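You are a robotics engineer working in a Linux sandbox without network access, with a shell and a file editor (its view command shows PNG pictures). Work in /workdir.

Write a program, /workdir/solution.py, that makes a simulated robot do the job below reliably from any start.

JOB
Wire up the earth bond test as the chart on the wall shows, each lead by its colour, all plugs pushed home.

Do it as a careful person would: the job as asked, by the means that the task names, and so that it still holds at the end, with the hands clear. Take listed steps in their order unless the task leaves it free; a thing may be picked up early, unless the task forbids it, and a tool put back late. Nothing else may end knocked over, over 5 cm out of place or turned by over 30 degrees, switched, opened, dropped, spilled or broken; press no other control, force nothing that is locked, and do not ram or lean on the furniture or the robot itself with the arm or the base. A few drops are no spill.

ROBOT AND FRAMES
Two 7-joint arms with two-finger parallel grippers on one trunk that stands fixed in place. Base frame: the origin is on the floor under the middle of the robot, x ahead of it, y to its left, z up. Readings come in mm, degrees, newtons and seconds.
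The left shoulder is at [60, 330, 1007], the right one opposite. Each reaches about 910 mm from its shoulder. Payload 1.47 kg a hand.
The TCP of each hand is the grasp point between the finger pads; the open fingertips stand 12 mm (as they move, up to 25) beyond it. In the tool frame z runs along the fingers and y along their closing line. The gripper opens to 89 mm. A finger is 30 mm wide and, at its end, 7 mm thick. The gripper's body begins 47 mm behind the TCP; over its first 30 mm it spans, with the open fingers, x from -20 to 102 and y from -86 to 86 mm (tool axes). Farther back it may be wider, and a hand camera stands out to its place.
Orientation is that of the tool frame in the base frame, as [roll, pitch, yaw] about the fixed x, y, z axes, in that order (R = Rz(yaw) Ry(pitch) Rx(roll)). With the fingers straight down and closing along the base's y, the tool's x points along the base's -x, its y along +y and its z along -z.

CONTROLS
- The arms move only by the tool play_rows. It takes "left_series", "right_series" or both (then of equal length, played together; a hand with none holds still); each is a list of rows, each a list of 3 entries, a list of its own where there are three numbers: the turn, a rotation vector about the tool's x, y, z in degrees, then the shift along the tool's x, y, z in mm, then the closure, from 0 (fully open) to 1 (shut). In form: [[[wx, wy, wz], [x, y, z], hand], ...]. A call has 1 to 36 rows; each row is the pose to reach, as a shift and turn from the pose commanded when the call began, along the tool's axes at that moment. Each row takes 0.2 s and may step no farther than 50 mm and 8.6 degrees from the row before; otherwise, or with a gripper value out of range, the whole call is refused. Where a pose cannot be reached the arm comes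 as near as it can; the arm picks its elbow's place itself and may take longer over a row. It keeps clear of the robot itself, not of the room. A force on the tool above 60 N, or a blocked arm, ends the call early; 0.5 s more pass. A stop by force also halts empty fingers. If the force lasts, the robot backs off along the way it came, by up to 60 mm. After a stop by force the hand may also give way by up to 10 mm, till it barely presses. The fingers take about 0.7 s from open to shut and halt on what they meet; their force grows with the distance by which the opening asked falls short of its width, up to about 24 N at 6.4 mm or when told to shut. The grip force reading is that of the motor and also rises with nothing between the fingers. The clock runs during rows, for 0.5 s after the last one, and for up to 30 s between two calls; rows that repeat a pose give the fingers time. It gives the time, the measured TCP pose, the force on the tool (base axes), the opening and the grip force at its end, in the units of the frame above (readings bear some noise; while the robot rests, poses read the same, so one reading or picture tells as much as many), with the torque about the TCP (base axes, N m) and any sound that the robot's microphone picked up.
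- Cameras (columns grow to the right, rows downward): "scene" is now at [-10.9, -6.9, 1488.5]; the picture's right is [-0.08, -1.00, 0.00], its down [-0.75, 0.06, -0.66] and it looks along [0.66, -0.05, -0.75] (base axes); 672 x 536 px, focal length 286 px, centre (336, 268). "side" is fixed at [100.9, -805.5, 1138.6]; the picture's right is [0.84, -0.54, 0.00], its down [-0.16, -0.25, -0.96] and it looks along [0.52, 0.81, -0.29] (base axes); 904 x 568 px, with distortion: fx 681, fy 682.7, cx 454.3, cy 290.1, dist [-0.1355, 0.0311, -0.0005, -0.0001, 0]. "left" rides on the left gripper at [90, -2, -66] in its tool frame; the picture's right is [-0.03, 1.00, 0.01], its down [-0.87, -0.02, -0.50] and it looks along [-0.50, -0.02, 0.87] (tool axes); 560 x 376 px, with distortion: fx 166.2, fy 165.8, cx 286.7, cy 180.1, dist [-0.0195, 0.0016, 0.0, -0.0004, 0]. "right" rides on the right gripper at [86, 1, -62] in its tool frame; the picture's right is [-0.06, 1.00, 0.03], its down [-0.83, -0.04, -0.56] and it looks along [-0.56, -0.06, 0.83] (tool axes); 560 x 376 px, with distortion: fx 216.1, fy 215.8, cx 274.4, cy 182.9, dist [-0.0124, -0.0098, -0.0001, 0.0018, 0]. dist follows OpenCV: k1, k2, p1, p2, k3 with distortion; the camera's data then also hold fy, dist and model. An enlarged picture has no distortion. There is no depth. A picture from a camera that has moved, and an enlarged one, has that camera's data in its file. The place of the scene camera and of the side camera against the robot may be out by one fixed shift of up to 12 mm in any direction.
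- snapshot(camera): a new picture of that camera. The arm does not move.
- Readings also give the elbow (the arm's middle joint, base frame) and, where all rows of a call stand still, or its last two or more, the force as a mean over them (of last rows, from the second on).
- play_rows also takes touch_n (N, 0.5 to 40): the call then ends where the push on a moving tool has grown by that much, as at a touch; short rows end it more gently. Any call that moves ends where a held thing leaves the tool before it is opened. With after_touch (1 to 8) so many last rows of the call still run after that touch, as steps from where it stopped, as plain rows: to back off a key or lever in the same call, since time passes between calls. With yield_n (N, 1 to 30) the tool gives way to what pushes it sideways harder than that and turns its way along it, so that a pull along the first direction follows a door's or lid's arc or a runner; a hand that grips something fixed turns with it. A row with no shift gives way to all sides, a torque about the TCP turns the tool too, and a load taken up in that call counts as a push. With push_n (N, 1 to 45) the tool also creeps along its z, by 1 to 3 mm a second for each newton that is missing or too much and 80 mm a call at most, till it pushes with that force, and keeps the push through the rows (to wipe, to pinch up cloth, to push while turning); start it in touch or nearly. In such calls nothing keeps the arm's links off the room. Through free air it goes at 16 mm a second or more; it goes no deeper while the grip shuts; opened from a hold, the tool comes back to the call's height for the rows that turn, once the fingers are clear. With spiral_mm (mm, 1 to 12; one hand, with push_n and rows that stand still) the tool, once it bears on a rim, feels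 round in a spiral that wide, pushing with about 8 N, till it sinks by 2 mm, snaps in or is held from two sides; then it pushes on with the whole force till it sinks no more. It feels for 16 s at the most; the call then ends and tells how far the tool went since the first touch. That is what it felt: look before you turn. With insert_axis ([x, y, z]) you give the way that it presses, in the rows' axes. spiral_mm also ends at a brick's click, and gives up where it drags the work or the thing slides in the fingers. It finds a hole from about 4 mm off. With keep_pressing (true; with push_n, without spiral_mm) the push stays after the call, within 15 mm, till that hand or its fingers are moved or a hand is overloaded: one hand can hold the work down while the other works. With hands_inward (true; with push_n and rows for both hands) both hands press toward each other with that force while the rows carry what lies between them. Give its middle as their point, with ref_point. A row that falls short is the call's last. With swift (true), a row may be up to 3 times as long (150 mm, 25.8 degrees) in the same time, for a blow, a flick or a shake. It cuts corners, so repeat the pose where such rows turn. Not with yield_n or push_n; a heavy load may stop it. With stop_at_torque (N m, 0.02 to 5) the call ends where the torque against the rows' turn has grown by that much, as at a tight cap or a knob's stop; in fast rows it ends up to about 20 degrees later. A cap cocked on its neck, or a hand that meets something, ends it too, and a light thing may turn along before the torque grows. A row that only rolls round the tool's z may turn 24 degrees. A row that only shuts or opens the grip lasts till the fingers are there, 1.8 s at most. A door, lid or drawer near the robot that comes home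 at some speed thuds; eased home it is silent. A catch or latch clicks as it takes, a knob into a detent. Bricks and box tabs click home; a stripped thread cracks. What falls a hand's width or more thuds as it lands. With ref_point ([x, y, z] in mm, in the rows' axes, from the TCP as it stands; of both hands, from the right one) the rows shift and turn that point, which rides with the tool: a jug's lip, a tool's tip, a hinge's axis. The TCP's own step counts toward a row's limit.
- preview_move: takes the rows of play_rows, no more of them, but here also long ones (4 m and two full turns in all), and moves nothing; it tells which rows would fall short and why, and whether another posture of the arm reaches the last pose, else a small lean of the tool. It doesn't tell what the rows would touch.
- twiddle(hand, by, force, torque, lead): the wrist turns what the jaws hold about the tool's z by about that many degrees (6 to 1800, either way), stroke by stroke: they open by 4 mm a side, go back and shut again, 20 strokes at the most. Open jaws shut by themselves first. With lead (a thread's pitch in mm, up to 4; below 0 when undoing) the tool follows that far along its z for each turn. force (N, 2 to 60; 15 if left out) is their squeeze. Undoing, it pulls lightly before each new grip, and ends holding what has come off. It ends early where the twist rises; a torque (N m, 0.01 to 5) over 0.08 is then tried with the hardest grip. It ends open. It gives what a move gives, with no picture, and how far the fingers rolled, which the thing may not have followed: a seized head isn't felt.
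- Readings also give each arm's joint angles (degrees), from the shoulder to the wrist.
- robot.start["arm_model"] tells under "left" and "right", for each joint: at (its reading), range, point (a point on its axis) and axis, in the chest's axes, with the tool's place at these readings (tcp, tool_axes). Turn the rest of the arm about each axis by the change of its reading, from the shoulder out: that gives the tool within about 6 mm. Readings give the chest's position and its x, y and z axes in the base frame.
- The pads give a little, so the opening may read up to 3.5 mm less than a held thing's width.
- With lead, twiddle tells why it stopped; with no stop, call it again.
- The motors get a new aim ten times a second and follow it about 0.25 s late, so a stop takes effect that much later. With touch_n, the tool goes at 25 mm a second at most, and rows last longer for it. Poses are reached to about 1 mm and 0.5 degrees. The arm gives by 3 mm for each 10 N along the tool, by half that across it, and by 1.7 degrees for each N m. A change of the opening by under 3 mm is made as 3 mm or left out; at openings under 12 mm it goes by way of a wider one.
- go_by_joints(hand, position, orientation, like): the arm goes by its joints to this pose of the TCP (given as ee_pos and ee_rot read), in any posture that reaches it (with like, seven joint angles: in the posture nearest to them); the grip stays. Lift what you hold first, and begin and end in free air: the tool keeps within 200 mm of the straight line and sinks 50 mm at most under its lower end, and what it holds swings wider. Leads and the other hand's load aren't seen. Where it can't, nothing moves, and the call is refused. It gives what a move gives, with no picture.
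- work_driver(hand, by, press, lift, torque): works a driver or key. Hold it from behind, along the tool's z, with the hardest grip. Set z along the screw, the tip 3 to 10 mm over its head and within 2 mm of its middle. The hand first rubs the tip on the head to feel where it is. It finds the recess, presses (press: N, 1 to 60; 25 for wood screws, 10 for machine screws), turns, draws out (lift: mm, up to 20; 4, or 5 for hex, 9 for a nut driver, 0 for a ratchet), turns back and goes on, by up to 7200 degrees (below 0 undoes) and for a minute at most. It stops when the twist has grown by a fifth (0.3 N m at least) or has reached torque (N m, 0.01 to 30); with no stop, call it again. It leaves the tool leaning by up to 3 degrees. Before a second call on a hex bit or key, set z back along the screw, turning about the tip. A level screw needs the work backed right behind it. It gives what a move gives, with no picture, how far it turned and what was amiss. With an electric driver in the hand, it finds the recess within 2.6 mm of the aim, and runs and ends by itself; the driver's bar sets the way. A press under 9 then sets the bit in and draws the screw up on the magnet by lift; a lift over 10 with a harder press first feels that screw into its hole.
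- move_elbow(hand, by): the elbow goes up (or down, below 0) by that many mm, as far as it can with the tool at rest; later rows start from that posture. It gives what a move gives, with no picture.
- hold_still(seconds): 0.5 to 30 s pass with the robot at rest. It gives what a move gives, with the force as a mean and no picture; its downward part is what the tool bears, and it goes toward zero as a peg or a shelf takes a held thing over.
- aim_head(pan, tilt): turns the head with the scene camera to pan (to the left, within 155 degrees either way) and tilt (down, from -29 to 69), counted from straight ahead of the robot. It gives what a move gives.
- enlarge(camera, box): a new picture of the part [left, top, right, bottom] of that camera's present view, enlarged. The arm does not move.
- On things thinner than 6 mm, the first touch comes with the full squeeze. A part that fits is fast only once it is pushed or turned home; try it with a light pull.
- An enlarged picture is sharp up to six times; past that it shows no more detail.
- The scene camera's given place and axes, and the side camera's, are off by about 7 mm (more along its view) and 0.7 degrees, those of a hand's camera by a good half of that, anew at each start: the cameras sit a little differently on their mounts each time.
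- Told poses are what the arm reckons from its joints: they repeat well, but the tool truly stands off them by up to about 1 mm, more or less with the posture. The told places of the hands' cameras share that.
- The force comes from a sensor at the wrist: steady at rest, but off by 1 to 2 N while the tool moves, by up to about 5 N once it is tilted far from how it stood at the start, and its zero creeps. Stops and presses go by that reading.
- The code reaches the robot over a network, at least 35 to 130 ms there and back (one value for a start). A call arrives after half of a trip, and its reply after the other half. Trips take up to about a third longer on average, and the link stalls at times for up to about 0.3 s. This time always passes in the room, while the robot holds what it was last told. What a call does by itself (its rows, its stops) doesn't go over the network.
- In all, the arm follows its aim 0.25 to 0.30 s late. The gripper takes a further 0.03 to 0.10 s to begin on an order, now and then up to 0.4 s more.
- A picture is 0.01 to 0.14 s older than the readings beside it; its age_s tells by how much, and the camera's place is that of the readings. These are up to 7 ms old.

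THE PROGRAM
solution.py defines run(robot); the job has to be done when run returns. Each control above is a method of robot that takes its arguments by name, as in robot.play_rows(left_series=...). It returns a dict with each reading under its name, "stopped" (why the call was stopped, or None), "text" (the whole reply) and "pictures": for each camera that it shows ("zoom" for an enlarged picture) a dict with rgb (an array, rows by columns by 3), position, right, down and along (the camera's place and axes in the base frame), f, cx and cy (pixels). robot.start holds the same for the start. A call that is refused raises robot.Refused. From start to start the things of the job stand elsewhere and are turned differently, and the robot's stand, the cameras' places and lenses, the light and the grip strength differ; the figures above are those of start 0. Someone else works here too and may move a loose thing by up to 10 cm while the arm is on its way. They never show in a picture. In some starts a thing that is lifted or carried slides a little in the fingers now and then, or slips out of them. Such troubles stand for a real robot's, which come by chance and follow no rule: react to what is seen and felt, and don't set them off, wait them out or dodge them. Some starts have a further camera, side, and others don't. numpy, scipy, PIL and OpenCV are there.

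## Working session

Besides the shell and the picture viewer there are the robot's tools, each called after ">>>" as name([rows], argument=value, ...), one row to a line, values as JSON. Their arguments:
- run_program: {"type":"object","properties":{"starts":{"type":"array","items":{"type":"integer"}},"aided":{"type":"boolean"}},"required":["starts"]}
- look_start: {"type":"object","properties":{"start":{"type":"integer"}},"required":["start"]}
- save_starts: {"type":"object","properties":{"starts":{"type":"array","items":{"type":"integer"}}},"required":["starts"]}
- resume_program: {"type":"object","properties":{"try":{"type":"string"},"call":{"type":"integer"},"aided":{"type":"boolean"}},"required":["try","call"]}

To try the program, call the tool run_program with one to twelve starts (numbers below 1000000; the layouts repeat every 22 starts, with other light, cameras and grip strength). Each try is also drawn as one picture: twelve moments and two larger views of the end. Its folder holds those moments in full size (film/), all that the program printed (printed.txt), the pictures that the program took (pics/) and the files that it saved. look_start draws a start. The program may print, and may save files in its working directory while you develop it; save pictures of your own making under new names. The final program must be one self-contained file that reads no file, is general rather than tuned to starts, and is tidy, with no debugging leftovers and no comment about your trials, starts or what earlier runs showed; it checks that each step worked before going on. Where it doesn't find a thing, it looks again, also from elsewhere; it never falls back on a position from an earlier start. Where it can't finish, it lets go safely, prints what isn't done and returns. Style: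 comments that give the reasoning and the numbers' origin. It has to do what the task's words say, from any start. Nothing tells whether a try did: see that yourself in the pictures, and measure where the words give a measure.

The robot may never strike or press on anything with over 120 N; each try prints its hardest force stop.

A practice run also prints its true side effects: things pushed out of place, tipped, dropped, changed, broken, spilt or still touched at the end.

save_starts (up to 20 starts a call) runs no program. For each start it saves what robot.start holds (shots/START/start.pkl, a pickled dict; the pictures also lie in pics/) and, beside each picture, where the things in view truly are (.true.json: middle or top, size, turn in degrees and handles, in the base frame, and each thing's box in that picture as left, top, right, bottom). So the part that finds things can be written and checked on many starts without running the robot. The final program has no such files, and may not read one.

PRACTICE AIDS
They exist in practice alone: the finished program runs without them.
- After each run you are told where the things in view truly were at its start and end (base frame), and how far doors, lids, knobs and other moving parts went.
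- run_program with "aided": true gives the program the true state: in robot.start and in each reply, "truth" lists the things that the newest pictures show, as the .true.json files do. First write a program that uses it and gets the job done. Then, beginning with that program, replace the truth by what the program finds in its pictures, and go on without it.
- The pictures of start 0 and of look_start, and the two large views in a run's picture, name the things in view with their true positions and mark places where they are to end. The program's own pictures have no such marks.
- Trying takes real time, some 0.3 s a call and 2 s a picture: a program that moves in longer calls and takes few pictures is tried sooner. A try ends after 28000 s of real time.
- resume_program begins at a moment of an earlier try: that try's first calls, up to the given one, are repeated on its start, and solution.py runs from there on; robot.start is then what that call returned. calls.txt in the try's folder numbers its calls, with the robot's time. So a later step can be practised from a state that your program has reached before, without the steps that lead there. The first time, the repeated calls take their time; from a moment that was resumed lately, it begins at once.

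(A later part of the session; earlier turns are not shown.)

>>> run_program(starts=[2200,2201,2202,2203,2204,2205,2206,2207,2208,2209,2210], aided=false)

```text
start 2200: the program ran to its end; ended at 686 s after 383 calls; force stops 0; side effects: none; picture: runs/030_start2200/film.png
truly, at the start (base frame, mm): green lead middle [529.0, 266.0, 745.0]; green plug middle [633.0, 310.0, 749.0], turned -86.0 degrees; green plug middle [634.0, 247.0, 749.0], turned -75.0 degrees; red lead middle [476.0, 23.0, 747.0]; red plug middle [565.0, 113.0, 749.0], turned -56.0 degrees; red plug middle [565.0, 26.0, 749.0], turned -75.0 degrees; black lead middle [462.0, -78.0, 746.0]; black plug middle [523.0, -86.0, 749.0], turned -132.0 degrees; black plug middle [576.0, -157.0, 749.0], turned -116.0 degrees; yellow lead middle [470.0, -253.0, 745.0]; yellow plug middle [599.0, -282.0, 749.0], turned -115.0 degrees; yellow plug middle [524.0, -325.0, 749.0], turned -107.0 degrees; blue lead middle [550.0, -407.0, 745.0]; blue plug middle [683.0, -395.0, 749.0], turned -96.0 degrees; blue plug middle [625.0, -451.0, 749.0], turned -94.0 degrees
truly, at the end (base frame, mm): green lead middle [580.0, 82.0, 761.0]; green plug middle [682.0, 163.0, 786.0], turned -90.0 degrees; green plug middle [681.0, -2.0, 786.0], turned -90.0 degrees; red lead middle [587.0, 13.0, 760.0]; red plug middle [682.0, 123.0, 786.0], turned -90.0 degrees; red plug middle [681.0, -82.0, 786.0], turned -91.0 degrees; black lead middle [585.0, -15.0, 759.0]; black plug middle [681.0, 83.0, 786.0], turned -90.0 degrees; black plug middle [680.0, -122.0, 786.0], turned -91.0 degrees; yellow lead middle [583.0, -142.0, 761.0]; yellow plug middle [681.0, -42.0, 786.0], turned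 -90.0 degrees; yellow plug middle [680.0, -247.0, 786.0], turned -90.0 degrees; blue lead middle [577.0, -224.0, 762.0]; blue plug middle [680.0, -162.0, 786.0], turned -90.0 degrees; blue plug middle [679.0, -287.0, 786.0], turned -90.0 degrees; round brush middle [441.0, -676.0, 793.0], turned -44.0 degrees
All five leads are plugged in as the chart shows.

start 2201: the program ran to its end; ended at 736 s after 370 calls; force stops 0; side effects: none; picture: runs/030_start2201/film.png
truly, at the start (base frame, mm): green lead middle [447.0, 296.0, 734.0]; green plug middle [487.0, 259.0, 738.0], turned -161.0 degrees; green plug middle [551.0, 227.0, 738.0], turned -96.0 degrees; red lead middle [518.0, 32.0, 735.0]; red plug middle [611.0, 66.0, 738.0], turned -76.0 degrees; red plug middle [628.0, 40.0, 738.0], turned -75.0 degrees; black lead middle [570.0, -35.0, 736.0]; black plug middle [631.0, -50.0, 738.0], turned -136.0 degrees; black plug middle [682.0, -118.0, 738.0], turned -138.0 degrees; yellow lead middle [512.0, -136.0, 735.0]; yellow plug middle [624.0, -148.0, 738.0], turned -69.0 degrees; yellow plug middle [579.0, -193.0, 738.0], turned -131.0 degrees; blue lead middle [658.0, -446.0, 734.0]; blue plug middle [703.0, -335.0, 738.0], turned -23.0 degrees; blue plug middle [747.0, -393.0, 738.0], turned -31.0 degrees
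truly, at the end (base frame, mm): green lead middle [557.0, 159.0, 750.0]; green plug middle [649.0, 228.0, 775.0], turned -84.0 degrees; green plug middle [666.0, 64.0, 775.0], turned -84.0 degrees; red lead middle [585.0, 101.0, 758.0]; red plug middle [653.0, 189.0, 775.0], turned -84.0 degrees; red plug middle [674.0, -15.0, 775.0], turned -85.0 degrees; black lead middle [581.0, 23.0, 756.0]; black plug middle [657.0, 148.0, 775.0], turned -83.0 degrees; black plug middle [679.0, -55.0, 775.0], turned -84.0 degrees; yellow lead middle [587.0, -79.0, 753.0]; yellow plug middle [670.0, 24.0, 775.0], turned -84.0 degrees; yellow plug middle [692.0, -179.0, 775.0], turned -84.0 degrees; blue lead middle [587.0, -162.0, 751.0]; blue plug middle [683.0, -95.0, 775.0], turned -84.0 degrees; blue plug middle [697.0, -219.0, 775.0], turned -84.0 degrees; card cover middle [447.0, 695.0, 746.0], turned -100.0 degrees
All five leads are plugged in as the chart shows.

start 2202: the program ran to its end; ended at 853 s after 464 calls; force stops 0; side effects: none; picture: runs/030_start2202/film.png
truly, at the start (base frame, mm): green lead middle [423.0, 368.0, 745.0]; green plug middle [549.0, 372.0, 748.0], turned -102.0 degrees; green plug middle [490.0, 275.0, 748.0], turned -131.0 degrees; red lead middle [378.0, 125.0, 746.0]; red plug middle [412.0, 212.0, 748.0], turned -16.0 degrees; red plug middle [450.0, 209.0, 748.0], turned -38.0 degrees; black lead middle [419.0, 103.0, 745.0]; black plug middle [484.0, 138.0, 748.0], turned -74.0 degrees; black plug middle [549.0, 124.0, 748.0], turned -78.0 degrees; yellow lead middle [414.0, -122.0, 745.0]; yellow plug middle [499.0, -48.0, 748.0], turned -52.0 degrees; yellow plug middle [515.0, -106.0, 748.0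], turned -63.0 degrees; blue lead middle [510.0, -219.0, 745.0]; blue plug middle [585.0, -223.0, 748.0], turned -116.0 degrees; blue plug middle [633.0, -261.0, 748.0], turned -104.0 degrees
truly, at the end (base frame, mm): green lead middle [508.0, 243.0, 761.0]; green plug middle [603.0, 335.0, 785.0], turned -87.0 degrees; green plug middle [613.0, 171.0, 785.0], turned -87.0 degrees; red lead middle [515.0, 188.0, 761.0]; red plug middle [606.0, 295.0, 785.0], turned -87.0 degrees; red plug middle [617.0, 91.0, 785.0], turned -87.0 degrees; black lead middle [517.0, 148.0, 759.0]; black plug middle [608.0, 255.0, 785.0], turned -86.0 degrees; black plug middle [620.0, 51.0, 785.0], turned -87.0 degrees; yellow lead middle [524.0, 26.0, 760.0]; yellow plug middle [615.0, 131.0, 785.0], turned -86.0 degrees; yellow plug middle [627.0, -74.0, 785.0], turned -87.0 degrees; blue lead middle [523.0, -56.0, 761.0]; blue plug middle [622.0, 11.0, 785.0], turned -87.0 degrees; blue plug middle [629.0, -114.0, 785.0], turned -87.0 degrees; round brush middle [410.0, -528.0, 792.0], turned -146.0 degrees
All five leads are plugged in as the chart shows.

start 2203: the program ran to its end; ended at 1167 s after 628 calls; force stops 0; side effects: none; picture: runs/030_start2203/film.png
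truly, at the start (base frame, mm): green lead middle [444.0, 284.0, 750.0]; green plug middle [552.0, 358.0, 754.0], turned -71.0 degrees; green plug middle [523.0, 265.0, 754.0], turned -44.0 degrees; red lead middle [498.0, 145.0, 756.0]; red plug middle [525.0, 87.0, 754.0], turned -170.0 degrees; red plug middle [591.0, 65.0, 755.0], turned -132.0 degrees; black lead middle [461.0, -75.0, 750.0]; black plug middle [551.0, -14.0, 754.0], turned -71.0 degrees; black plug middle [569.0, -67.0, 754.0], turned -71.0 degrees; yellow lead middle [377.0, -53.0, 751.0]; yellow plug middle [448.0, -60.0, 754.0], turned -139.0 degrees; yellow plug middle [482.0, -93.0, 754.0], turned -84.0 degrees; blue lead middle [509.0, -276.0, 750.0]; blue plug middle [568.0, -318.0, 754.0], turned -157.0 degrees; blue plug middle [576.0, -392.0, 754.0], turned -151.0 degrees
truly, at the end (base frame, mm): green lead middle [500.0, 148.0, 767.0]; green plug middle [594.0, 228.0, 791.0], turned -87.0 degrees; green plug middle [604.0, 64.0, 791.0], turned -87.0 degrees; red lead middle [507.0, 76.0, 765.0]; red plug middle [596.0, 188.0, 791.0], turned -86.0 degrees; red plug middle [608.0, -16.0, 791.0], turned -87.0 degrees; black lead middle [560.0, 23.0, 787.0]; black plug middle [610.0, -56.0, 791.0], turned 93.0 degrees; black plug middle [599.0, 148.0, 791.0], turned 94.0 degrees; yellow lead middle [533.0, -104.0, 784.0]; yellow plug middle [617.0, -181.0, 791.0], turned -87.0 degrees; yellow plug middle [606.0, 24.0, 791.0], turned -87.0 degrees; blue lead middle [515.0, -173.0, 765.0]; blue plug middle [613.0, -96.0, 791.0], turned -87.0 degrees; blue plug middle [620.0, -221.0, 791.0], turned -87.0 degrees; round brush middle [398.0, -632.0, 797.0], turned -87.0 degrees
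Trying again: something is under the fingers.
Trying again: the black plug isn't where it was seen.
All five leads are plugged in as the chart shows.

start 2204: the program ran to its end; ended at 773 s after 436 calls; force stops 0; side effects: none; picture: runs/030_start2204/film.png
truly, at the start (base frame, mm): green lead middle [357.0, 411.0, 741.0]; green plug middle [439.0, 481.0, 744.0], turned -64.0 degrees; green plug middle [463.0, 431.0, 744.0], turned -64.0 degrees; red lead middle [361.0, 340.0, 743.0]; red plug middle [476.0, 387.0, 745.0], turned -114.0 degrees; red plug middle [456.0, 290.0, 744.0], turned -91.0 degrees; black lead middle [431.0, 216.0, 741.0]; black plug middle [556.0, 247.0, 744.0], turned -82.0 degrees; black plug middle [508.0, 146.0, 744.0], turned -130.0 degrees; yellow lead middle [459.0, -61.0, 741.0]; yellow plug middle [578.0, -22.0, 744.0], turned -88.0 degrees; yellow plug middle [546.0, -82.0, 744.0], turned -78.0 degrees; blue lead middle [465.0, -253.0, 741.0]; blue plug middle [508.0, -139.0, 744.0], turned -25.0 degrees; blue plug middle [592.0, -247.0, 744.0], turned -80.0 degrees
truly, at the end (base frame, mm): green lead middle [475.0, 276.0, 757.0]; green plug middle [571.0, 365.0, 781.0], turned -87.0 degrees; green plug middle [580.0, 201.0, 781.0], turned -87.0 degrees; red lead middle [482.0, 207.0, 758.0]; red plug middle [573.0, 325.0, 781.0], turned -87.0 degrees; red plug middle [584.0, 121.0, 781.0], turned -87.0 degrees; black lead middle [485.0, 173.0, 756.0]; black plug middle [575.0, 285.0, 781.0], turned -86.0 degrees; black plug middle [587.0, 81.0, 781.0], turned -87.0 degrees; yellow lead middle [491.0, 52.0, 756.0]; yellow plug middle [582.0, 160.0, 781.0], turned -87.0 degrees;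 yellow plug middle [593.0, -44.0, 781.0], turned -87.0 degrees; blue lead middle [489.0, -21.0, 757.0]; blue plug middle [589.0, 41.0, 781.0], turned -87.0 degrees; blue plug middle [595.0, -84.0, 782.0], turned -87.0 degrees; round brush middle [395.0, -588.0, 788.0], turned -67.0 degrees
All five leads are plugged in as the chart shows.

start 2205: the program ran to its end; ended at 841 s after 475 calls; force stops 0; side effects: none; picture: runs/030_start2205/film.png
truly, at the start (base frame, mm): green lead middle [464.0, 325.0, 752.0]; green plug middle [563.0, 305.0, 756.0], turned -94.0 degrees; green plug middle [550.0, 279.0, 756.0], turned -103.0 degrees; red lead middle [484.0, 160.0, 752.0]; red plug middle [592.0, 145.0, 756.0], turned -134.0 degrees; red plug middle [567.0, 82.0, 756.0], turned -111.0 degrees; black lead middle [361.0, 3.0, 753.0]; black plug middle [475.0, 10.0, 756.0], turned -110.0 degrees; black plug middle [441.0, -12.0, 756.0], turned -75.0 degrees; yellow lead middle [354.0, -95.0, 753.0]; yellow plug middle [438.0, -160.0, 756.0], turned -130.0 degrees; yellow plug middle [402.0, -181.0, 756.0], turned -128.0 degrees; blue lead middle [343.0, -296.0, 752.0]; blue plug middle [479.0, -265.0, 756.0], turned -101.0 degrees; blue plug middle [412.0, -377.0, 756.0], turned -114.0 degrees
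truly, at the end (base frame, mm): green lead middle [504.0, 160.0, 770.0]; green plug middle [610.0, 232.0, 793.0], turned -94.0 degrees; green plug middle [597.0, 68.0, 793.0], turned -95.0 degrees; red lead middle [505.0, 110.0, 764.0]; red plug middle [607.0, 192.0, 792.0], turned -94.0 degrees; red plug middle [591.0, -12.0, 792.0], turned -95.0 degrees; black lead middle [504.0, 74.0, 767.0]; black plug middle [604.0, 152.0, 792.0], turned -94.0 degrees; black plug middle [588.0, -52.0, 792.0], turned -95.0 degrees; yellow lead middle [492.0, -56.0, 770.0]; yellow plug middle [594.0, 28.0, 793.0], turned -94.0 degrees; yellow plug middle [578.0, -176.0, 793.0], turned -95.0 degrees; blue lead middle [477.0, -156.0, 770.0]; blue plug middle [585.0, -92.0, 792.0], turned -94.0 degrees; blue plug middle [575.0, -216.0, 793.0], turned -94.0 degrees; cleaner bottle middle [421.0, -571.0, 803.0], turned -59.0 degrees
All five leads are plugged in as the chart shows.

start 2206: the program ran to its end; ended at 763 s after 430 calls; force stops 0; side effects: none; picture: runs/030_start2206/film.png
truly, at the start (base frame, mm): green lead middle [399.0, 288.0, 742.0]; green plug middle [488.0, 366.0, 745.0], turned -76.0 degrees; green plug middle [522.0, 252.0, 745.0], turned -74.0 degrees; red lead middle [467.0, 47.0, 742.0]; red plug middle [566.0, 91.0, 745.0], turned -81.0 degrees; red plug middle [574.0, 35.0, 746.0], turned -80.0 degrees; black lead middle [506.0, -39.0, 743.0]; black plug middle [608.0, -3.0, 745.0], turned -86.0 degrees; black plug middle [612.0, -59.0, 745.0], turned -86.0 degrees; yellow lead middle [486.0, -276.0, 742.0]; yellow plug middle [592.0, -201.0, 745.0], turned -58.0 degrees; yellow plug middle [545.0, -270.0, 745.0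], turned -45.0 degrees; blue lead middle [464.0, -421.0, 742.0]; blue plug middle [569.0, -363.0, 745.0], turned -72.0 degrees; blue plug middle [536.0, -417.0, 745.0], turned -52.0 degrees
truly, at the end (base frame, mm): green lead middle [558.0, 136.0, 759.0]; green plug middle [656.0, 218.0, 783.0], turned -87.0 degrees; green plug middle [664.0, 53.0, 782.0], turned -88.0 degrees; red lead middle [567.0, 77.0, 756.0]; red plug middle [658.0, 178.0, 782.0], turned -87.0 degrees; red plug middle [668.0, -27.0, 782.0], turned -88.0 degrees; black lead middle [567.0, 32.0, 758.0]; black plug middle [660.0, 138.0, 782.0], turned -87.0 degrees; black plug middle [669.0, -67.0, 782.0], turned -87.0 degrees; yellow lead middle [577.0, -96.0, 757.0]; yellow plug middle [666.0, 13.0, 782.0], turned -87.0 degrees; yellow plug middle [675.0, -192.0, 782.0], turned -87.0 degrees; blue lead middle [580.0, -169.0, 759.0]; blue plug middle [671.0, -107.0, 783.0], turned -87.0 degrees; blue plug middle [677.0, -232.0, 783.0], turned -87.0 degrees; round brush middle [519.0, -721.0, 793.0], turned -32.0 degrees
All five leads are plugged in as the chart shows.

start 2207: the program ran to its end; ended at 691 s after 384 calls; force stops 0; side effects: none; picture: runs/030_start2207/film.png
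truly, at the start (base frame, mm): green lead middle [395.0, 211.0, 748.0]; green plug middle [487.0, 291.0, 752.0], turned -51.0 degrees; green plug middle [501.0, 166.0, 752.0], turned -79.0 degrees; red lead middle [430.0, -18.0, 748.0]; red plug middle [524.0, 32.0, 752.0], turned -58.0 degrees; red plug middle [513.0, -41.0, 752.0], turned -121.0 degrees; black lead middle [377.0, -135.0, 750.0]; black plug middle [490.0, -103.0, 752.0], turned -98.0 degrees; black plug middle [464.0, -127.0, 752.0], turned -69.0 degrees; yellow lead middle [406.0, -227.0, 750.0]; yellow plug middle [512.0, -205.0, 752.0], turned -93.0 degrees; yellow plug middle [509.0, -261.0, 752.0], turned -93.0 degrees; blue lead middle [387.0, -409.0, 748.0]; blue plug middle [472.0, -381.0, 752.0], turned -102.0 degrees; blue plug middle [510.0, -455.0, 752.0], turned -96.0 degrees
truly, at the end (base frame, mm): green lead middle [521.0, 77.0, 764.0]; green plug middle [623.0, 142.0, 789.0], turned -94.0 degrees; green plug middle [611.0, -22.0, 789.0], turned -94.0 degrees; red lead middle [522.0, 6.0, 761.0]; red plug middle [620.0, 102.0, 789.0], turned -94.0 degrees; red plug middle [606.0, -102.0, 789.0], turned -94.0 degrees; black lead middle [524.0, -13.0, 768.0]; black plug middle [617.0, 62.0, 789.0], turned -94.0 degrees; black plug middle [603.0, -142.0, 789.0], turned -95.0 degrees; yellow lead middle [507.0, -145.0, 765.0]; yellow plug middle [609.0, -62.0, 789.0], turned -93.0 degrees; yellow plug middle [594.0, -267.0, 789.0], turned -94.0 degrees; blue lead middle [494.0, -236.0, 765.0]; blue plug middle [600.0, -182.0, 789.0], turned -94.0 degrees; blue plug middle [592.0, -307.0, 789.0], turned -94.0 degrees; round brush middle [316.0, -733.0, 795.0], turned -71.0 degrees
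All five leads are plugged in as the chart shows.

start 2208: the program ran to its end; ended at 727 s after 423 calls; force stops 0; side effects: none; picture: runs/030_start2208/film.png
truly, at the start (base frame, mm): green lead middle [388.0, 226.0, 738.0]; green plug middle [445.0, 320.0, 740.0], turned -52.0 degrees; green plug middle [487.0, 260.0, 740.0], turned -31.0 degrees; red lead middle [462.0, 160.0, 738.0]; red plug middle [558.0, 204.0, 740.0], turned -97.0 degrees; red plug middle [558.0, 162.0, 740.0], turned -43.0 degrees; black lead middle [423.0, -16.0, 737.0]; black plug middle [497.0, 61.0, 740.0], turned -71.0 degrees; black plug middle [530.0, -7.0, 740.0], turned -51.0 degrees; yellow lead middle [457.0, -176.0, 737.0]; yellow plug middle [546.0, -114.0, 740.0], turned -56.0 degrees; yellow plug middle [553.0, -148.0, 740.0], turned -66.0 degrees; blue lead middle [501.0, -289.0, 737.0]; blue plug middle [605.0, -253.0, 740.0], turned -89.0 degrees; blue plug middle [611.0, -331.0, 740.0], turned -112.0 degrees
truly, at the end (base frame, mm): green lead middle [522.0, 240.0, 754.0]; green plug middle [620.0, 329.0, 777.0], turned -88.0 degrees; green plug middle [624.0, 164.0, 777.0], turned -89.0 degrees; red lead middle [525.0, 189.0, 752.0]; red plug middle [621.0, 289.0, 777.0], turned -88.0 degrees; red plug middle [626.0, 84.0, 777.0], turned -89.0 degrees; black lead middle [530.0, 148.0, 754.0]; black plug middle [622.0, 249.0, 777.0], turned -88.0 degrees; black plug middle [627.0, 44.0, 777.0], turned -89.0 degrees; yellow lead middle [531.0, 21.0, 752.0]; yellow plug middle [625.0, 124.0, 777.0], turned -88.0 degrees; yellow plug middle [631.0, -81.0, 777.0], turned -89.0 degrees; blue lead middle [525.0, -64.0, 753.0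]; blue plug middle [628.0, 4.0, 777.0], turned -88.0 degrees; blue plug middle [632.0, -121.0, 777.0], turned -88.0 degrees; round brush middle [428.0, -522.0, 785.0], turned -49.0 degrees
All five leads are plugged in as the chart shows.

start 2209: the program ran to its end; ended at 653 s after 371 calls; force stops 0; side effects: none; picture: runs/030_start2209/film.png
truly, at the start (base frame, mm): green lead middle [454.0, 519.0, 734.0]; green plug middle [550.0, 536.0, 738.0], turned -136.0 degrees; green plug middle [547.0, 462.0, 738.0], turned -96.0 degrees; red lead middle [517.0, 247.0, 734.0]; red plug middle [577.0, 376.0, 738.0], turned -36.0 degrees; red plug middle [627.0, 242.0, 738.0], turned -54.0 degrees; black lead middle [496.0, 195.0, 736.0]; black plug middle [598.0, 109.0, 738.0], turned -132.0 degrees; black plug middle [511.0, 109.0, 738.0], turned -163.0 degrees; yellow lead middle [535.0, -37.0, 734.0]; yellow plug middle [647.0, -44.0, 738.0], turned -110.0 degrees; yellow plug middle [619.0, -109.0, 738.0], turned -103.0 degrees; blue lead middle [430.0, -262.0, 731.0]; blue plug middle [505.0, -162.0, 738.0], turned -54.0 degrees; blue plug middle [520.0, -239.0, 738.0], turned -50.0 degrees
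truly, at the end (base frame, mm): green lead middle [571.0, 251.0, 751.0]; green plug middle [659.0, 356.0, 775.0], turned -84.0 degrees; green plug middle [674.0, 192.0, 775.0], turned -85.0 degrees; red lead middle [576.0, 206.0, 750.0]; red plug middle [663.0, 316.0, 775.0], turned -84.0 degrees; red plug middle [682.0, 112.0, 775.0], turned -85.0 degrees; black lead middle [580.0, 167.0, 750.0]; black plug middle [666.0, 277.0, 775.0], turned -84.0 degrees; black plug middle [686.0, 73.0, 775.0], turned -85.0 degrees; yellow lead middle [590.0, 46.0, 751.0]; yellow plug middle [678.0, 152.0, 775.0], turned -84.0 degrees; yellow plug middle [698.0, -52.0, 775.0], turned -85.0 degrees; blue lead middle [595.0, -42.0, 751.0]; blue plug middle [690.0, 33.0, 775.0], turned -85.0 degrees; blue plug middle [701.0, -92.0, 775.0], turned -85.0 degrees; round brush middle [499.0, -548.0, 787.0], turned -87.0 degrees
All five leads are plugged in as the chart shows.

start 2210: the program ran to its end; ended at 966 s after 485 calls; force stops 0; side effects: none; picture: runs/030_start2210/film.png
truly, at the start (base frame, mm): green lead middle [493.0, 507.0, 744.0]; green plug middle [562.0, 579.0, 747.0], turned -66.0 degrees; green plug middle [604.0, 540.0, 747.0], turned -44.0 degrees; red lead middle [536.0, 391.0, 745.0]; red plug middle [640.0, 445.0, 747.0], turned -99.0 degrees; red plug middle [647.0, 326.0, 747.0], turned -104.0 degrees; black lead middle [559.0, 45.0, 744.0]; black plug middle [639.0, 75.0, 747.0], turned -90.0 degrees; black plug middle [676.0, 57.0, 747.0], turned -76.0 degrees; yellow lead middle [447.0, 103.0, 743.0]; yellow plug middle [560.0, 164.0, 747.0], turned -58.0 degrees; yellow plug middle [534.0, 74.0, 747.0], turned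 -86.0 degrees; blue lead middle [647.0, -222.0, 744.0]; blue plug middle [733.0, -163.0, 747.0], turned -80.0 degrees; blue plug middle [763.0, -223.0, 747.0], turned -68.0 degrees
truly, at the end (base frame, mm): green lead middle [585.0, 329.0, 760.0]; green plug middle [678.0, 418.0, 784.0], turned -83.0 degrees; green plug middle [697.0, 255.0, 784.0], turned -84.0 degrees; red lead middle [597.0, 260.0, 759.0]; red plug middle [682.0, 379.0, 784.0], turned -83.0 degrees; red plug middle [706.0, 175.0, 784.0], turned -83.0 degrees; black lead middle [602.0, 237.0, 761.0]; black plug middle [687.0, 339.0, 784.0], turned -83.0 degrees; black plug middle [710.0, 136.0, 784.0], turned -84.0 degrees; yellow lead middle [617.0, 107.0, 759.0]; yellow plug middle [701.0, 215.0, 784.0], turned -83.0 degrees; yellow plug middle [725.0, 11.0, 784.0], turned -84.0 degrees; blue lead middle [619.0, 27.0, 760.0]; blue plug middle [715.0, 96.0, 784.0], turned -83.0 degrees; blue plug middle [729.0, -29.0, 784.0], turned -83.0 degrees; round brush middle [585.0, -557.0, 795.0], turned -65.0 degrees
Trying again: the lead is caught.
All five leads are plugged in as the chart shows.
```

>>> run_program(starts=[2211,2212,2213,2214,2215,2216,2217,2218,2219,2220,2221], aided=false)

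```text
start 2211: the program ran to its end; ended at 773 s after 375 calls; force stops 0; side effects: none; picture: runs/031_start2211/film.png
truly, at the start (base frame, mm): green lead middle [533.0, 479.0, 741.0]; green plug middle [633.0, 430.0, 744.0], turned -141.0 degrees; green plug middle [587.0, 398.0, 744.0], turned -115.0 degrees; red lead middle [480.0, 260.0, 741.0]; red plug middle [560.0, 279.0, 744.0], turned -110.0 degrees; red plug middle [600.0, 229.0, 744.0], turned -87.0 degrees; black lead middle [548.0, 87.0, 741.0]; black plug middle [655.0, 144.0, 744.0], turned -75.0 degrees; black plug middle [575.0, 155.0, 744.0], turned -59.0 degrees; yellow lead middle [390.0, -50.0, 739.0]; yellow plug middle [464.0, 27.0, 744.0], turned -97.0 degrees; yellow plug middle [523.0, -86.0, 744.0], turned -90.0 degrees; blue lead middle [556.0, -301.0, 741.0]; blue plug middle [641.0, -278.0, 744.0], turned -138.0 degrees; blue plug middle [672.0, -381.0, 744.0], turned -107.0 degrees
truly, at the end (base frame, mm): green lead middle [578.0, 221.0, 757.0]; green plug middle [683.0, 295.0, 781.0], turned -93.0 degrees; green plug middle [673.0, 130.0, 781.0], turned -94.0 degrees; red lead middle [579.0, 159.0, 757.0]; red plug middle [681.0, 255.0, 781.0], turned -93.0 degrees; red plug middle [668.0, 50.0, 781.0], turned -94.0 degrees; black lead middle [575.0, 99.0, 756.0]; black plug middle [678.0, 215.0, 781.0], turned -93.0 degrees; black plug middle [666.0, 10.0, 781.0], turned -94.0 degrees; yellow lead middle [566.0, -13.0, 756.0]; yellow plug middle [671.0, 90.0, 781.0], turned -93.0 degrees; yellow plug middle [658.0, -115.0, 781.0], turned -94.0 degrees; blue lead middle [554.0, -96.0, 757.0]; blue plug middle [663.0, -30.0, 781.0],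 turned -94.0 degrees; blue plug middle [655.0, -154.0, 781.0], turned -94.0 degrees; round brush middle [441.0, -542.0, 789.0], turned -112.0 degrees
All five leads are plugged in as the chart shows.

start 2212: the program ran to its end; ended at 954 s after 533 calls; force stops 0; side effects: none; picture: runs/031_start2212/film.png
truly, at the start (base frame, mm): green lead middle [570.0, 323.0, 745.0]; green plug middle [617.0, 399.0, 748.0], turned -90.0 degrees; green plug middle [718.0, 331.0, 748.0], turned -56.0 degrees; red lead middle [458.0, 180.0, 745.0]; red plug middle [568.0, 236.0, 748.0], turned -88.0 degrees; red plug middle [546.0, 177.0, 748.0], turned -50.0 degrees; black lead middle [480.0, -16.0, 746.0]; black plug middle [539.0, 56.0, 748.0], turned -71.0 degrees; black plug middle [592.0, -2.0, 748.0], turned -83.0 degrees; yellow lead middle [485.0, -93.0, 745.0]; yellow plug middle [597.0, -34.0, 748.0], turned -70.0 degrees; yellow plug middle [579.0, -114.0, 748.0], turned -75.0 degrees; blue lead middle [484.0, -297.0, 745.0]; blue plug middle [576.0, -233.0, 748.0], turned -57.0 degrees; blue plug middle [588.0, -325.0, 748.0], turned -72.0 degrees
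truly, at the end (base frame, mm): green lead middle [551.0, 147.0, 762.0]; green plug middle [649.0, 237.0, 785.0], turned -85.0 degrees; green plug middle [664.0, 73.0, 785.0], turned -85.0 degrees; red lead middle [565.0, 86.0, 762.0]; red plug middle [652.0, 198.0, 786.0], turned -85.0 degrees; red plug middle [671.0, -7.0, 785.0], turned -85.0 degrees; black lead middle [572.0, 44.0, 759.0]; black plug middle [656.0, 157.0, 785.0], turned -85.0 degrees; black plug middle [674.0, -47.0, 785.0], turned -85.0 degrees; yellow lead middle [580.0, -78.0, 759.0]; yellow plug middle [667.0, 33.0, 785.0], turned -85.0 degrees; yellow plug middle [686.0, -171.0, 785.0], turned -85.0 degrees; blue lead middle [585.0, -143.0, 761.0]; blue plug middle [678.0, -87.0, 785.0], turned -85.0 degrees; blue plug middle [689.0, -211.0, 785.0], turned -84.0 degrees; round brush middle [557.0, -672.0, 792.0], turned -128.0 degrees
All five leads are plugged in as the chart shows.

start 2213: the program ran to its end; ended at 932 s after 519 calls; force stops 0; side effects: none; picture: runs/031_start2213/film.png
truly, at the start (base frame, mm): green lead middle [483.0, 325.0, 736.0]; green plug middle [597.0, 365.0, 739.0], turned -98.0 degrees; green plug middle [576.0, 309.0, 739.0], turned -74.0 degrees; red lead middle [448.0, 182.0, 736.0]; red plug middle [489.0, 298.0, 739.0], turned -61.0 degrees; red plug middle [578.0, 195.0, 739.0], turned -49.0 degrees; black lead middle [462.0, 14.0, 735.0]; black plug middle [528.0, 63.0, 739.0], turned -60.0 degrees; black plug middle [593.0, 34.0, 739.0], turned -48.0 degrees; yellow lead middle [453.0, -120.0, 736.0]; yellow plug middle [574.0, -76.0, 739.0], turned -71.0 degrees; yellow plug middle [537.0, -126.0, 739.0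], turned -75.0 degrees; blue lead middle [546.0, -226.0, 735.0]; blue plug middle [646.0, -159.0, 739.0], turned -94.0 degrees; blue plug middle [624.0, -204.0, 739.0], turned -62.0 degrees
truly, at the end (base frame, mm): green lead middle [532.0, 175.0, 753.0]; green plug middle [626.0, 275.0, 776.0], turned -85.0 degrees; green plug middle [642.0, 111.0, 776.0], turned -84.0 degrees; red lead middle [541.0, 122.0, 756.0]; red plug middle [630.0, 235.0, 776.0], turned -85.0 degrees; red plug middle [650.0, 31.0, 776.0], turned -85.0 degrees; black lead middle [546.0, 98.0, 751.0]; black plug middle [634.0, 195.0, 776.0], turned -84.0 degrees; black plug middle [654.0, -9.0, 776.0], turned -84.0 degrees; yellow lead middle [560.0, -43.0, 749.0]; yellow plug middle [646.0, 71.0, 776.0], turned -84.0 degrees; yellow plug middle [667.0, -133.0, 776.0], turned -85.0 degrees; blue lead middle [568.0, -143.0, 751.0]; blue plug middle [658.0, -48.0, 776.0], turned -84.0 degrees; blue plug middle [671.0, -173.0, 776.0], turned -84.0 degrees; round brush middle [479.0, -602.0, 782.0], turned -51.0 degrees
All five leads are plugged in as the chart shows.

start 2214: the program ran to its end; ended at 990 s after 510 calls; force stops 0; side effects: none; picture: runs/031_start2214/film.png
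truly, at the start (base frame, mm): green lead middle [526.0, 583.0, 746.0]; green plug middle [641.0, 599.0, 750.0], turned -79.0 degrees; green plug middle [612.0, 533.0, 750.0], turned -111.0 degrees; red lead middle [395.0, 217.0, 747.0]; red plug middle [488.0, 300.0, 750.0], turned -68.0 degrees; red plug middle [495.0, 200.0, 750.0], turned -64.0 degrees; black lead middle [467.0, 218.0, 746.0]; black plug middle [596.0, 224.0, 750.0], turned -87.0 degrees; black plug middle [516.0, 127.0, 750.0], turned -154.0 degrees; yellow lead middle [471.0, -19.0, 746.0]; yellow plug middle [598.0, 65.0, 750.0], turned -54.0 degrees; yellow plug middle [550.0, -92.0, 750.0], turned -104.0 degrees; blue lead middle [596.0, -322.0, 746.0]; blue plug middle [637.0, -231.0, 750.0], turned -56.0 degrees; blue plug middle [718.0, -281.0, 750.0], turned -36.0 degrees
truly, at the end (base frame, mm): green lead middle [514.0, 277.0, 761.0]; green plug middle [605.0, 371.0, 787.0], turned -85.0 degrees; green plug middle [621.0, 207.0, 787.0], turned -85.0 degrees; red lead middle [563.0, 177.0, 773.0]; red plug middle [609.0, 332.0, 787.0], turned -84.0 degrees; red plug middle [629.0, 128.0, 786.0], turned -85.0 degrees; black lead middle [528.0, 178.0, 760.0]; black plug middle [613.0, 292.0, 786.0], turned -84.0 degrees; black plug middle [632.0, 88.0, 787.0], turned -85.0 degrees; yellow lead middle [537.0, 53.0, 762.0]; yellow plug middle [625.0, 167.0, 786.0], turned -84.0 degrees; yellow plug middle [644.0, -37.0, 787.0], turned -85.0 degrees; blue lead middle [539.0, -15.0, 763.0]; blue plug middle [636.0, 48.0, 786.0], turned -84.0 degrees; blue plug middle [648.0, -77.0, 787.0], turned -84.0 degrees; round brush middle [517.0, -488.0, 797.0], turned -93.0 degrees
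Trying again: the lead is caught.
All five leads are plugged in as the chart shows.

start 2215: the program ran to its end; ended at 815 s after 461 calls; force stops 0; side effects: none; picture: runs/031_start2215/film.png
truly, at the start (base frame, mm): green lead middle [406.0, 421.0, 749.0]; green plug middle [516.0, 407.0, 754.0], turned -107.0 degrees; green plug middle [493.0, 374.0, 754.0], turned -108.0 degrees; red lead middle [522.0, 202.0, 750.0]; red plug middle [611.0, 256.0, 754.0], turned -58.0 degrees; red plug middle [627.0, 183.0, 754.0], turned -111.0 degrees; black lead middle [564.0, 15.0, 750.0]; black plug middle [683.0, 31.0, 754.0], turned -96.0 degrees; black plug middle [651.0, -56.0, 754.0], turned -112.0 degrees; yellow lead middle [437.0, -15.0, 749.0]; yellow plug middle [541.0, 28.0, 754.0], turned -77.0 degrees; yellow plug middle [543.0, -67.0, 754.0], turned -94.0 degrees; blue lead middle [603.0, -272.0, 750.0]; blue plug middle [677.0, -204.0, 754.0], turned -77.0 degrees; blue plug middle [734.0, -291.0, 754.0], turned -83.0 degrees
truly, at the end (base frame, mm): green lead middle [586.0, 243.0, 766.0]; green plug middle [681.0, 334.0, 791.0], turned -86.0 degrees; green plug middle [692.0, 170.0, 790.0], turned -86.0 degrees; red lead middle [596.0, 184.0, 763.0]; red plug middle [683.0, 294.0, 790.0], turned -86.0 degrees; red plug middle [698.0, 90.0, 790.0], turned -86.0 degrees; black lead middle [596.0, 139.0, 765.0]; black plug middle [686.0, 254.0, 791.0], turned -86.0 degrees; black plug middle [701.0, 50.0, 790.0], turned -86.0 degrees; yellow lead middle [606.0, 26.0, 766.0]; yellow plug middle [695.0, 129.0, 791.0], turned -86.0 degrees; yellow plug middle [709.0, -75.0, 790.0], turned -86.0 degrees; blue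 lead middle [604.0, -54.0, 766.0]; blue plug middle [703.0, 10.0, 790.0], turned -86.0 degrees; blue plug middle [712.0, -115.0, 791.0], turned -86.0 degrees; round brush middle [509.0, -595.0, 803.0], turned -76.0 degrees
All five leads are plugged in as the chart shows.

start 2216: the program ran to its end; ended at 954 s after 507 calls; force stops 0; side effects: none; picture: runs/031_start2216/film.png
truly, at the start (base frame, mm): green lead middle [586.0, 444.0, 733.0]; green plug middle [694.0, 520.0, 737.0], turned -72.0 degrees; green plug middle [686.0, 413.0, 737.0], turned -62.0 degrees; red lead middle [445.0, 263.0, 733.0]; red plug middle [533.0, 243.0, 737.0], turned -115.0 degrees; red plug middle [550.0, 225.0, 737.0], turned -97.0 degrees; black lead middle [471.0, -17.0, 733.0]; black plug middle [587.0, 40.0, 737.0], turned -71.0 degrees; black plug middle [560.0, -20.0, 737.0], turned -73.0 degrees; yellow lead middle [474.0, -178.0, 733.0]; yellow plug middle [584.0, -146.0, 737.0], turned -81.0 degrees; yellow plug middle [576.0, -243.0, 737.0], turned -110.0 degrees; blue lead middle [432.0, -164.0, 735.0]; blue plug middle [466.0, -175.0, 737.0], turned 180.0 degrees; blue plug middle [517.0, -291.0, 737.0], turned -165.0 degrees
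truly, at the end (base frame, mm): green lead middle [533.0, 233.0, 750.0]; green plug middle [639.0, 301.0, 774.0], turned -93.0 degrees; green plug middle [629.0, 137.0, 774.0], turned -93.0 degrees; red lead middle [534.0, 159.0, 748.0]; red plug middle [636.0, 261.0, 774.0], turned -93.0 degrees; red plug middle [625.0, 57.0, 774.0], turned -94.0 degrees; black lead middle [532.0, 124.0, 748.0]; black plug middle [634.0, 221.0, 774.0], turned -93.0 degrees; black plug middle [623.0, 17.0, 774.0], turned -93.0 degrees; yellow lead middle [524.0, 0.0, 749.0]; yellow plug middle [627.0, 96.0, 774.0], turned -93.0 degrees; yellow plug middle [616.0, -108.0, 774.0], turned -93.0 degrees; blue lead middle [514.0, -93.0, 749.0]; blue plug middle [620.0, -23.0, 774.0], turned -93.0 degrees; blue plug middle [614.0, -148.0, 774.0], turned -93.0 degrees; round brush middle [354.0, -631.0, 783.0], turned -59.0 degrees
All five leads are plugged in as the chart shows.

start 2217: the program ran to its end; ended at 796 s after 432 calls; force stops 0; side effects: none; picture: runs/031_start2217/film.png
truly, at the start (base frame, mm): green lead middle [390.0, 364.0, 735.0]; green plug middle [447.0, 409.0, 738.0], turned -79.0 degrees; green plug middle [534.0, 378.0, 738.0], turned -89.0 degrees; red lead middle [471.0, 301.0, 734.0]; red plug middle [591.0, 236.0, 738.0], turned -100.0 degrees; red plug middle [513.0, 293.0, 738.0], turned -85.0 degrees; black lead middle [461.0, 149.0, 734.0]; black plug middle [549.0, 197.0, 738.0], turned -79.0 degrees; black plug middle [581.0, 98.0, 738.0], turned -108.0 degrees; yellow lead middle [405.0, -18.0, 735.0]; yellow plug middle [498.0, 55.0, 738.0], turned -43.0 degrees; yellow plug middle [510.0, -38.0, 738.0],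 turned -87.0 degrees; blue lead middle [561.0, -225.0, 734.0]; blue plug middle [638.0, -165.0, 738.0], turned -83.0 degrees; blue plug middle [685.0, -228.0, 738.0], turned -84.0 degrees
truly, at the end (base frame, mm): green lead middle [501.0, 291.0, 750.0]; green plug middle [595.0, 381.0, 775.0], turned -85.0 degrees; green plug middle [610.0, 217.0, 774.0], turned -85.0 degrees; red lead middle [515.0, 242.0, 752.0]; red plug middle [598.0, 341.0, 774.0], turned -84.0 degrees; red plug middle [617.0, 137.0, 774.0], turned -85.0 degrees; black lead middle [515.0, 196.0, 749.0]; black plug middle [602.0, 301.0, 774.0], turned -85.0 degrees; black plug middle [620.0, 97.0, 775.0], turned -85.0 degrees; yellow lead middle [527.0, 70.0, 750.0]; yellow plug middle [613.0, 177.0, 774.0], turned -85.0 degrees; yellow plug middle [631.0, -28.0, 775.0], turned -85.0 degrees; blue lead middle [528.0, -17.0, 751.0]; blue plug middle [624.0, 57.0, 774.0], turned -85.0 degrees; blue plug middle [635.0, -67.0, 775.0], turned -85.0 degrees; round brush middle [460.0, -543.0, 782.0], turned -28.0 degrees
All five leads are plugged in as the chart shows.

start 2218: the program ran to its end; ended at 801 s after 465 calls; force stops 0; side effects: none; picture: runs/031_start2218/film.png
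truly, at the start (base frame, mm): green lead middle [426.0, 326.0, 740.0]; green plug middle [503.0, 390.0, 743.0], turned -39.0 degrees; green plug middle [529.0, 341.0, 743.0], turned -70.0 degrees; red lead middle [484.0, 264.0, 739.0]; red plug middle [568.0, 198.0, 743.0], turned -138.0 degrees; red plug middle [541.0, 183.0, 743.0], turned -123.0 degrees; black lead middle [431.0, 59.0, 739.0]; black plug middle [510.0, 151.0, 743.0], turned -42.0 degrees; black plug middle [520.0, 91.0, 743.0], turned -46.0 degrees; yellow lead middle [419.0, -142.0, 739.0]; yellow plug middle [478.0, -39.0, 743.0], turned -34.0 degrees; yellow plug middle [518.0, -109.0, 743.0], turned -44.0 degrees; blue lead middle [475.0, -245.0, 739.0]; blue plug middle [612.0, -267.0, 743.0], turned -121.0 degrees; blue plug middle [497.0, -346.0, 743.0], turned -137.0 degrees
truly, at the end (base frame, mm): green lead middle [501.0, 218.0, 755.0]; green plug middle [599.0, 295.0, 780.0], turned -90.0 degrees; green plug middle [600.0, 130.0, 780.0], turned -90.0 degrees; red lead middle [503.0, 151.0, 757.0]; red plug middle [599.0, 255.0, 780.0], turned -89.0 degrees; red plug middle [600.0, 50.0, 779.0], turned -90.0 degrees; black lead middle [503.0, 117.0, 754.0]; black plug middle [599.0, 215.0, 779.0], turned -90.0 degrees; black plug middle [600.0, 10.0, 779.0], turned -90.0 degrees; yellow lead middle [503.0, -10.0, 754.0]; yellow plug middle [599.0, 90.0, 779.0], turned -89.0 degrees; yellow plug middle [600.0, -115.0, 779.0], turned -90.0 degrees; blue lead middle [502.0, -92.0, 755.0]; blue plug middle [600.0, -30.0, 780.0], turned -90.0 degrees; blue plug middle [600.0, -155.0, 780.0], turned -90.0 degrees; round brush middle [453.0, -609.0, 793.0], turned -53.0 degrees
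All five leads are plugged in as the chart shows.

start 2219: the program ran to its end; ended at 1253 s after 685 calls; force stops 0; side effects: none; picture: runs/031_start2219/film.png
truly, at the start (base frame, mm): green lead middle [570.0, 295.0, 747.0]; green plug middle [631.0, 365.0, 751.0], turned -51.0 degrees; green plug middle [678.0, 342.0, 751.0], turned -56.0 degrees; red lead middle [420.0, 196.0, 747.0]; red plug middle [530.0, 219.0, 751.0], turned -101.0 degrees; red plug middle [513.0, 111.0, 751.0], turned -122.0 degrees; black lead middle [443.0, 20.0, 747.0]; black plug middle [515.0, 55.0, 751.0], turned -124.0 degrees; black plug middle [565.0, -9.0, 751.0], turned -88.0 degrees; yellow lead middle [409.0, -107.0, 747.0]; yellow plug middle [535.0, -146.0, 751.0], turned -115.0 degrees; yellow plug middle [446.0, -203.0, 751.0], turned -136.0 degrees; blue lead middle [435.0, -338.0, 747.0]; blue plug middle [530.0, -330.0, 751.0], turned -134.0 degrees; blue plug middle [517.0, -459.0, 751.0], turned -141.0 degrees
truly, at the end (base frame, mm): green lead middle [570.0, 295.0, 747.0]; green plug middle [631.0, 365.0, 751.0], turned -51.0 degrees; green plug middle [678.0, 342.0, 751.0], turned -56.0 degrees; red lead middle [420.0, 196.0, 747.0]; red plug middle [530.0, 219.0, 751.0], turned -101.0 degrees; red plug middle [513.0, 111.0, 751.0], turned -122.0 degrees; black lead middle [443.0, 20.0, 747.0]; black plug middle [515.0, 55.0, 751.0], turned -124.0 degrees; black plug middle [565.0, -9.0, 751.0], turned -88.0 degrees; yellow lead middle [409.0, -175.0, 747.0]; yellow plug middle [535.0, -153.0, 751.0], turned -87.0 degrees; yellow plug middle [493.0, -223.0, 751.0], turned -101.0 degrees; blue lead middle [435.0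, -338.0, 747.0]; blue plug middle [530.0, -330.0, 751.0], turned -134.0 degrees; blue plug middle [517.0, -459.0, 751.0], turned -141.0 degrees; cleaner bottle middle [450.0, -653.0, 800.0], turned -93.0 degrees
 the yellow plug isn't where it was seen.
Trying again: the red plug isn't where it was seen.
Trying again: the fingers shut to 0.0 mm.
Trying again: the fingers shut to 0.0 mm.
Trying again: the black plug isn't where it was seen.
Trying again: the black plug isn't where it was seen.
Trying again: the black plug isn't where it was seen.
Trying again: the green plug isn't where it was seen.
Trying again: the green plug isn't where it was seen.
Trying again: the black plug isn't where it was seen.
Trying again: the black plug isn't where it was seen.
Trying again: the black plug isn't where it was seen.
Trying again: the red plug isn't where it was seen.
Trying again: the red plug isn't where it was seen.
Trying again: the fingers shut to 0.0 mm.
Trying again: the fingers shut to 0.0 mm.
Trying again: the fingers shut to 0.0 mm.
Trying again: the fingers shut to 0.0 mm.
Trying again: the fingers shut to 0.0 mm.
Trying again: the fingers shut to 0.0 mm.
Trying again: the black plug isn't where it was seen.
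Trying again: the black plug isn't where it was seen.
Trying again: the green plug isn't where it was seen.
Trying again: the green plug isn't where it was seen.
Trying again: the red plug isn't where it was seen.
Trying again: the black plug isn't where it was seen.
Trying again: the green plug isn't where it was seen.
Trying again: the blue plug isn't where it was seen.
Trying again: the fingers shut to 0.0 mm.
Trying again: the fingers shut to 0.0 mm.
Trying again: the blue plug isn't where it was seen.
Trying again: the blue plug isn't where it was seen.
Trying again: the red plug isn't where it was seen.
Trying again: the green plug isn't where it was seen.
Trying again: the blue plug isn't where it was seen.
Trying again: the green plug isn't where it was seen.
Trying again: the blue plug isn't where it was seen.
Trying again: the green plug isn't where it was seen.
Trying again: the blue plug isn't where it was seen.
Trying again: the black plug isn't where it was seen.
Trying again: the blue plug isn't where it was seen.
Trying again: the blue plug isn't where it was seen.
Trying again: the black plug isn't where it was seen.
Trying again: no loose plug was found.
Trying again: the black plug isn't where it was seen.
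Trying again: the black plug isn't where it was seen.
Trying again: the black plug isn't where it was seen.
Not done: green in E; green in 1; red in +; red in 3; black in -; black in 4; yellow in 2; yellow in HI; blue in 5; blue in LO

start 2220: the program ran to its end; ended at 1097 s after 625 calls; force stops 0; side effects: none; picture: runs/031_start2220/film.png
truly, at the start (base frame, mm): green lead middle [404.0, 314.0, 737.0]; green plug middle [453.0, 436.0, 741.0], turned -53.0 degrees; green plug middle [527.0, 321.0, 741.0], turned -51.0 degrees; red lead middle [373.0, 160.0, 739.0]; red plug middle [491.0, 173.0, 742.0], turned -57.0 degrees; red plug middle [449.0, 172.0, 741.0], turned -82.0 degrees; black lead middle [427.0, 98.0, 738.0]; black plug middle [552.0, 60.0, 741.0], turned -120.0 degrees; black plug middle [511.0, 58.0, 741.0], turned -106.0 degrees; yellow lead middle [385.0, -7.0, 737.0]; yellow plug middle [512.0, 15.0, 741.0], turned -82.0 degrees; yellow plug middle [456.0, -47.0, 741.0], turned -88.0 degrees; blue lead middle [346.0, -241.0, 736.0]; blue plug middle [463.0, -156.0, 741.0], turned -52.0 degrees; blue plug middle [422.0, -267.0, 741.0], turned -81.0 degrees
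truly, at the end (base frame, mm): green lead middle [500.0, 257.0, 754.0]; green plug middle [600.0, 342.0, 778.0], turned -88.0 degrees; green plug middle [605.0, 178.0, 778.0], turned -88.0 degrees; red lead middle [507.0, 192.0, 754.0]; red plug middle [602.0, 302.0, 778.0], turned -88.0 degrees; red plug middle [608.0, 98.0, 778.0], turned -89.0 degrees; black lead middle [503.0, 163.0, 757.0]; black plug middle [609.0, 58.0, 778.0], turned 92.0 degrees; black plug middle [603.0, 262.0, 778.0], turned 80.0 degrees; yellow lead middle [515.0, 32.0, 756.0]; yellow plug middle [607.0, 137.0, 778.0], turned -88.0 degrees; yellow plug middle [613.0, -67.0, 778.0], turned -89.0 degrees; blue lead middle [512.0, -50.0, 754.0]; blue plug middle [611.0, 18.0, 778.0], turned -88.0 degrees; blue plug middle [614.0, -108.0, 778.0], turned -88.0 degrees; round brush middle [438.0, -498.0, 787.0], turned -145.0 degrees
Trying again: the pin didn't find the hole.
Trying again: the pin didn't find the hole.
All five leads are plugged in as the chart shows.

start 2221: the program ran to its end; ended at 751 s after 409 calls; force stops 0; side effects: none; picture: runs/031_start2221/film.png
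truly, at the start (base frame, mm): green lead middle [511.0, 314.0, 751.0]; green plug middle [577.0, 393.0, 754.0], turned -77.0 degrees; green plug middle [647.0, 298.0, 754.0], turned -84.0 degrees; red lead middle [443.0, 49.0, 751.0]; red plug middle [556.0, 133.0, 754.0], turned -69.0 degrees; red plug middle [531.0, 36.0, 754.0], turned -49.0 degrees; black lead middle [435.0, -118.0, 751.0]; black plug middle [499.0, -31.0, 754.0], turned -51.0 degrees; black plug middle [534.0, -74.0, 754.0], turned -51.0 degrees; yellow lead middle [453.0, -193.0, 753.0]; yellow plug middle [560.0, -185.0, 754.0], turned -112.0 degrees; yellow plug middle [550.0, -215.0, 754.0], turned -81.0 degrees; blue lead middle [525.0, -436.0, 751.0]; blue plug middle [629.0, -476.0, 754.0], turned -128.0 degrees; blue plug middle [605.0, -483.0, 754.0], turned -109.0 degrees
truly, at the end (base frame, mm): green lead middle [513.0, 72.0, 768.0]; green plug middle [613.0, 162.0, 792.0], turned -89.0 degrees; green plug middle [617.0, -3.0, 791.0], turned -89.0 degrees; red lead middle [517.0, 18.0, 766.0]; red plug middle [614.0, 122.0, 791.0], turned -88.0 degrees; red plug middle [619.0, -83.0, 791.0], turned -89.0 degrees; black lead middle [519.0, -22.0, 768.0]; black plug middle [615.0, 82.0, 791.0], turned -88.0 degrees; black plug middle [620.0, -123.0, 791.0], turned -89.0 degrees; yellow lead middle [522.0, -148.0, 768.0]; yellow plug middle [618.0, -43.0, 791.0], turned -88.0 degrees; yellow plug middle [623.0, -248.0, 791.0], turned -89.0 degrees; blue lead middle [519.0, -231.0, 767.0]; blue plug middle [620.0, -163.0, 791.0], turned -88.0 degrees; blue plug middle [624.0, -288.0, 792.0], turned -89.0 degrees; round brush middle [465.0, -724.0, 798.0], turned -33.0 degrees
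All five leads are plugged in as the chart shows.
```

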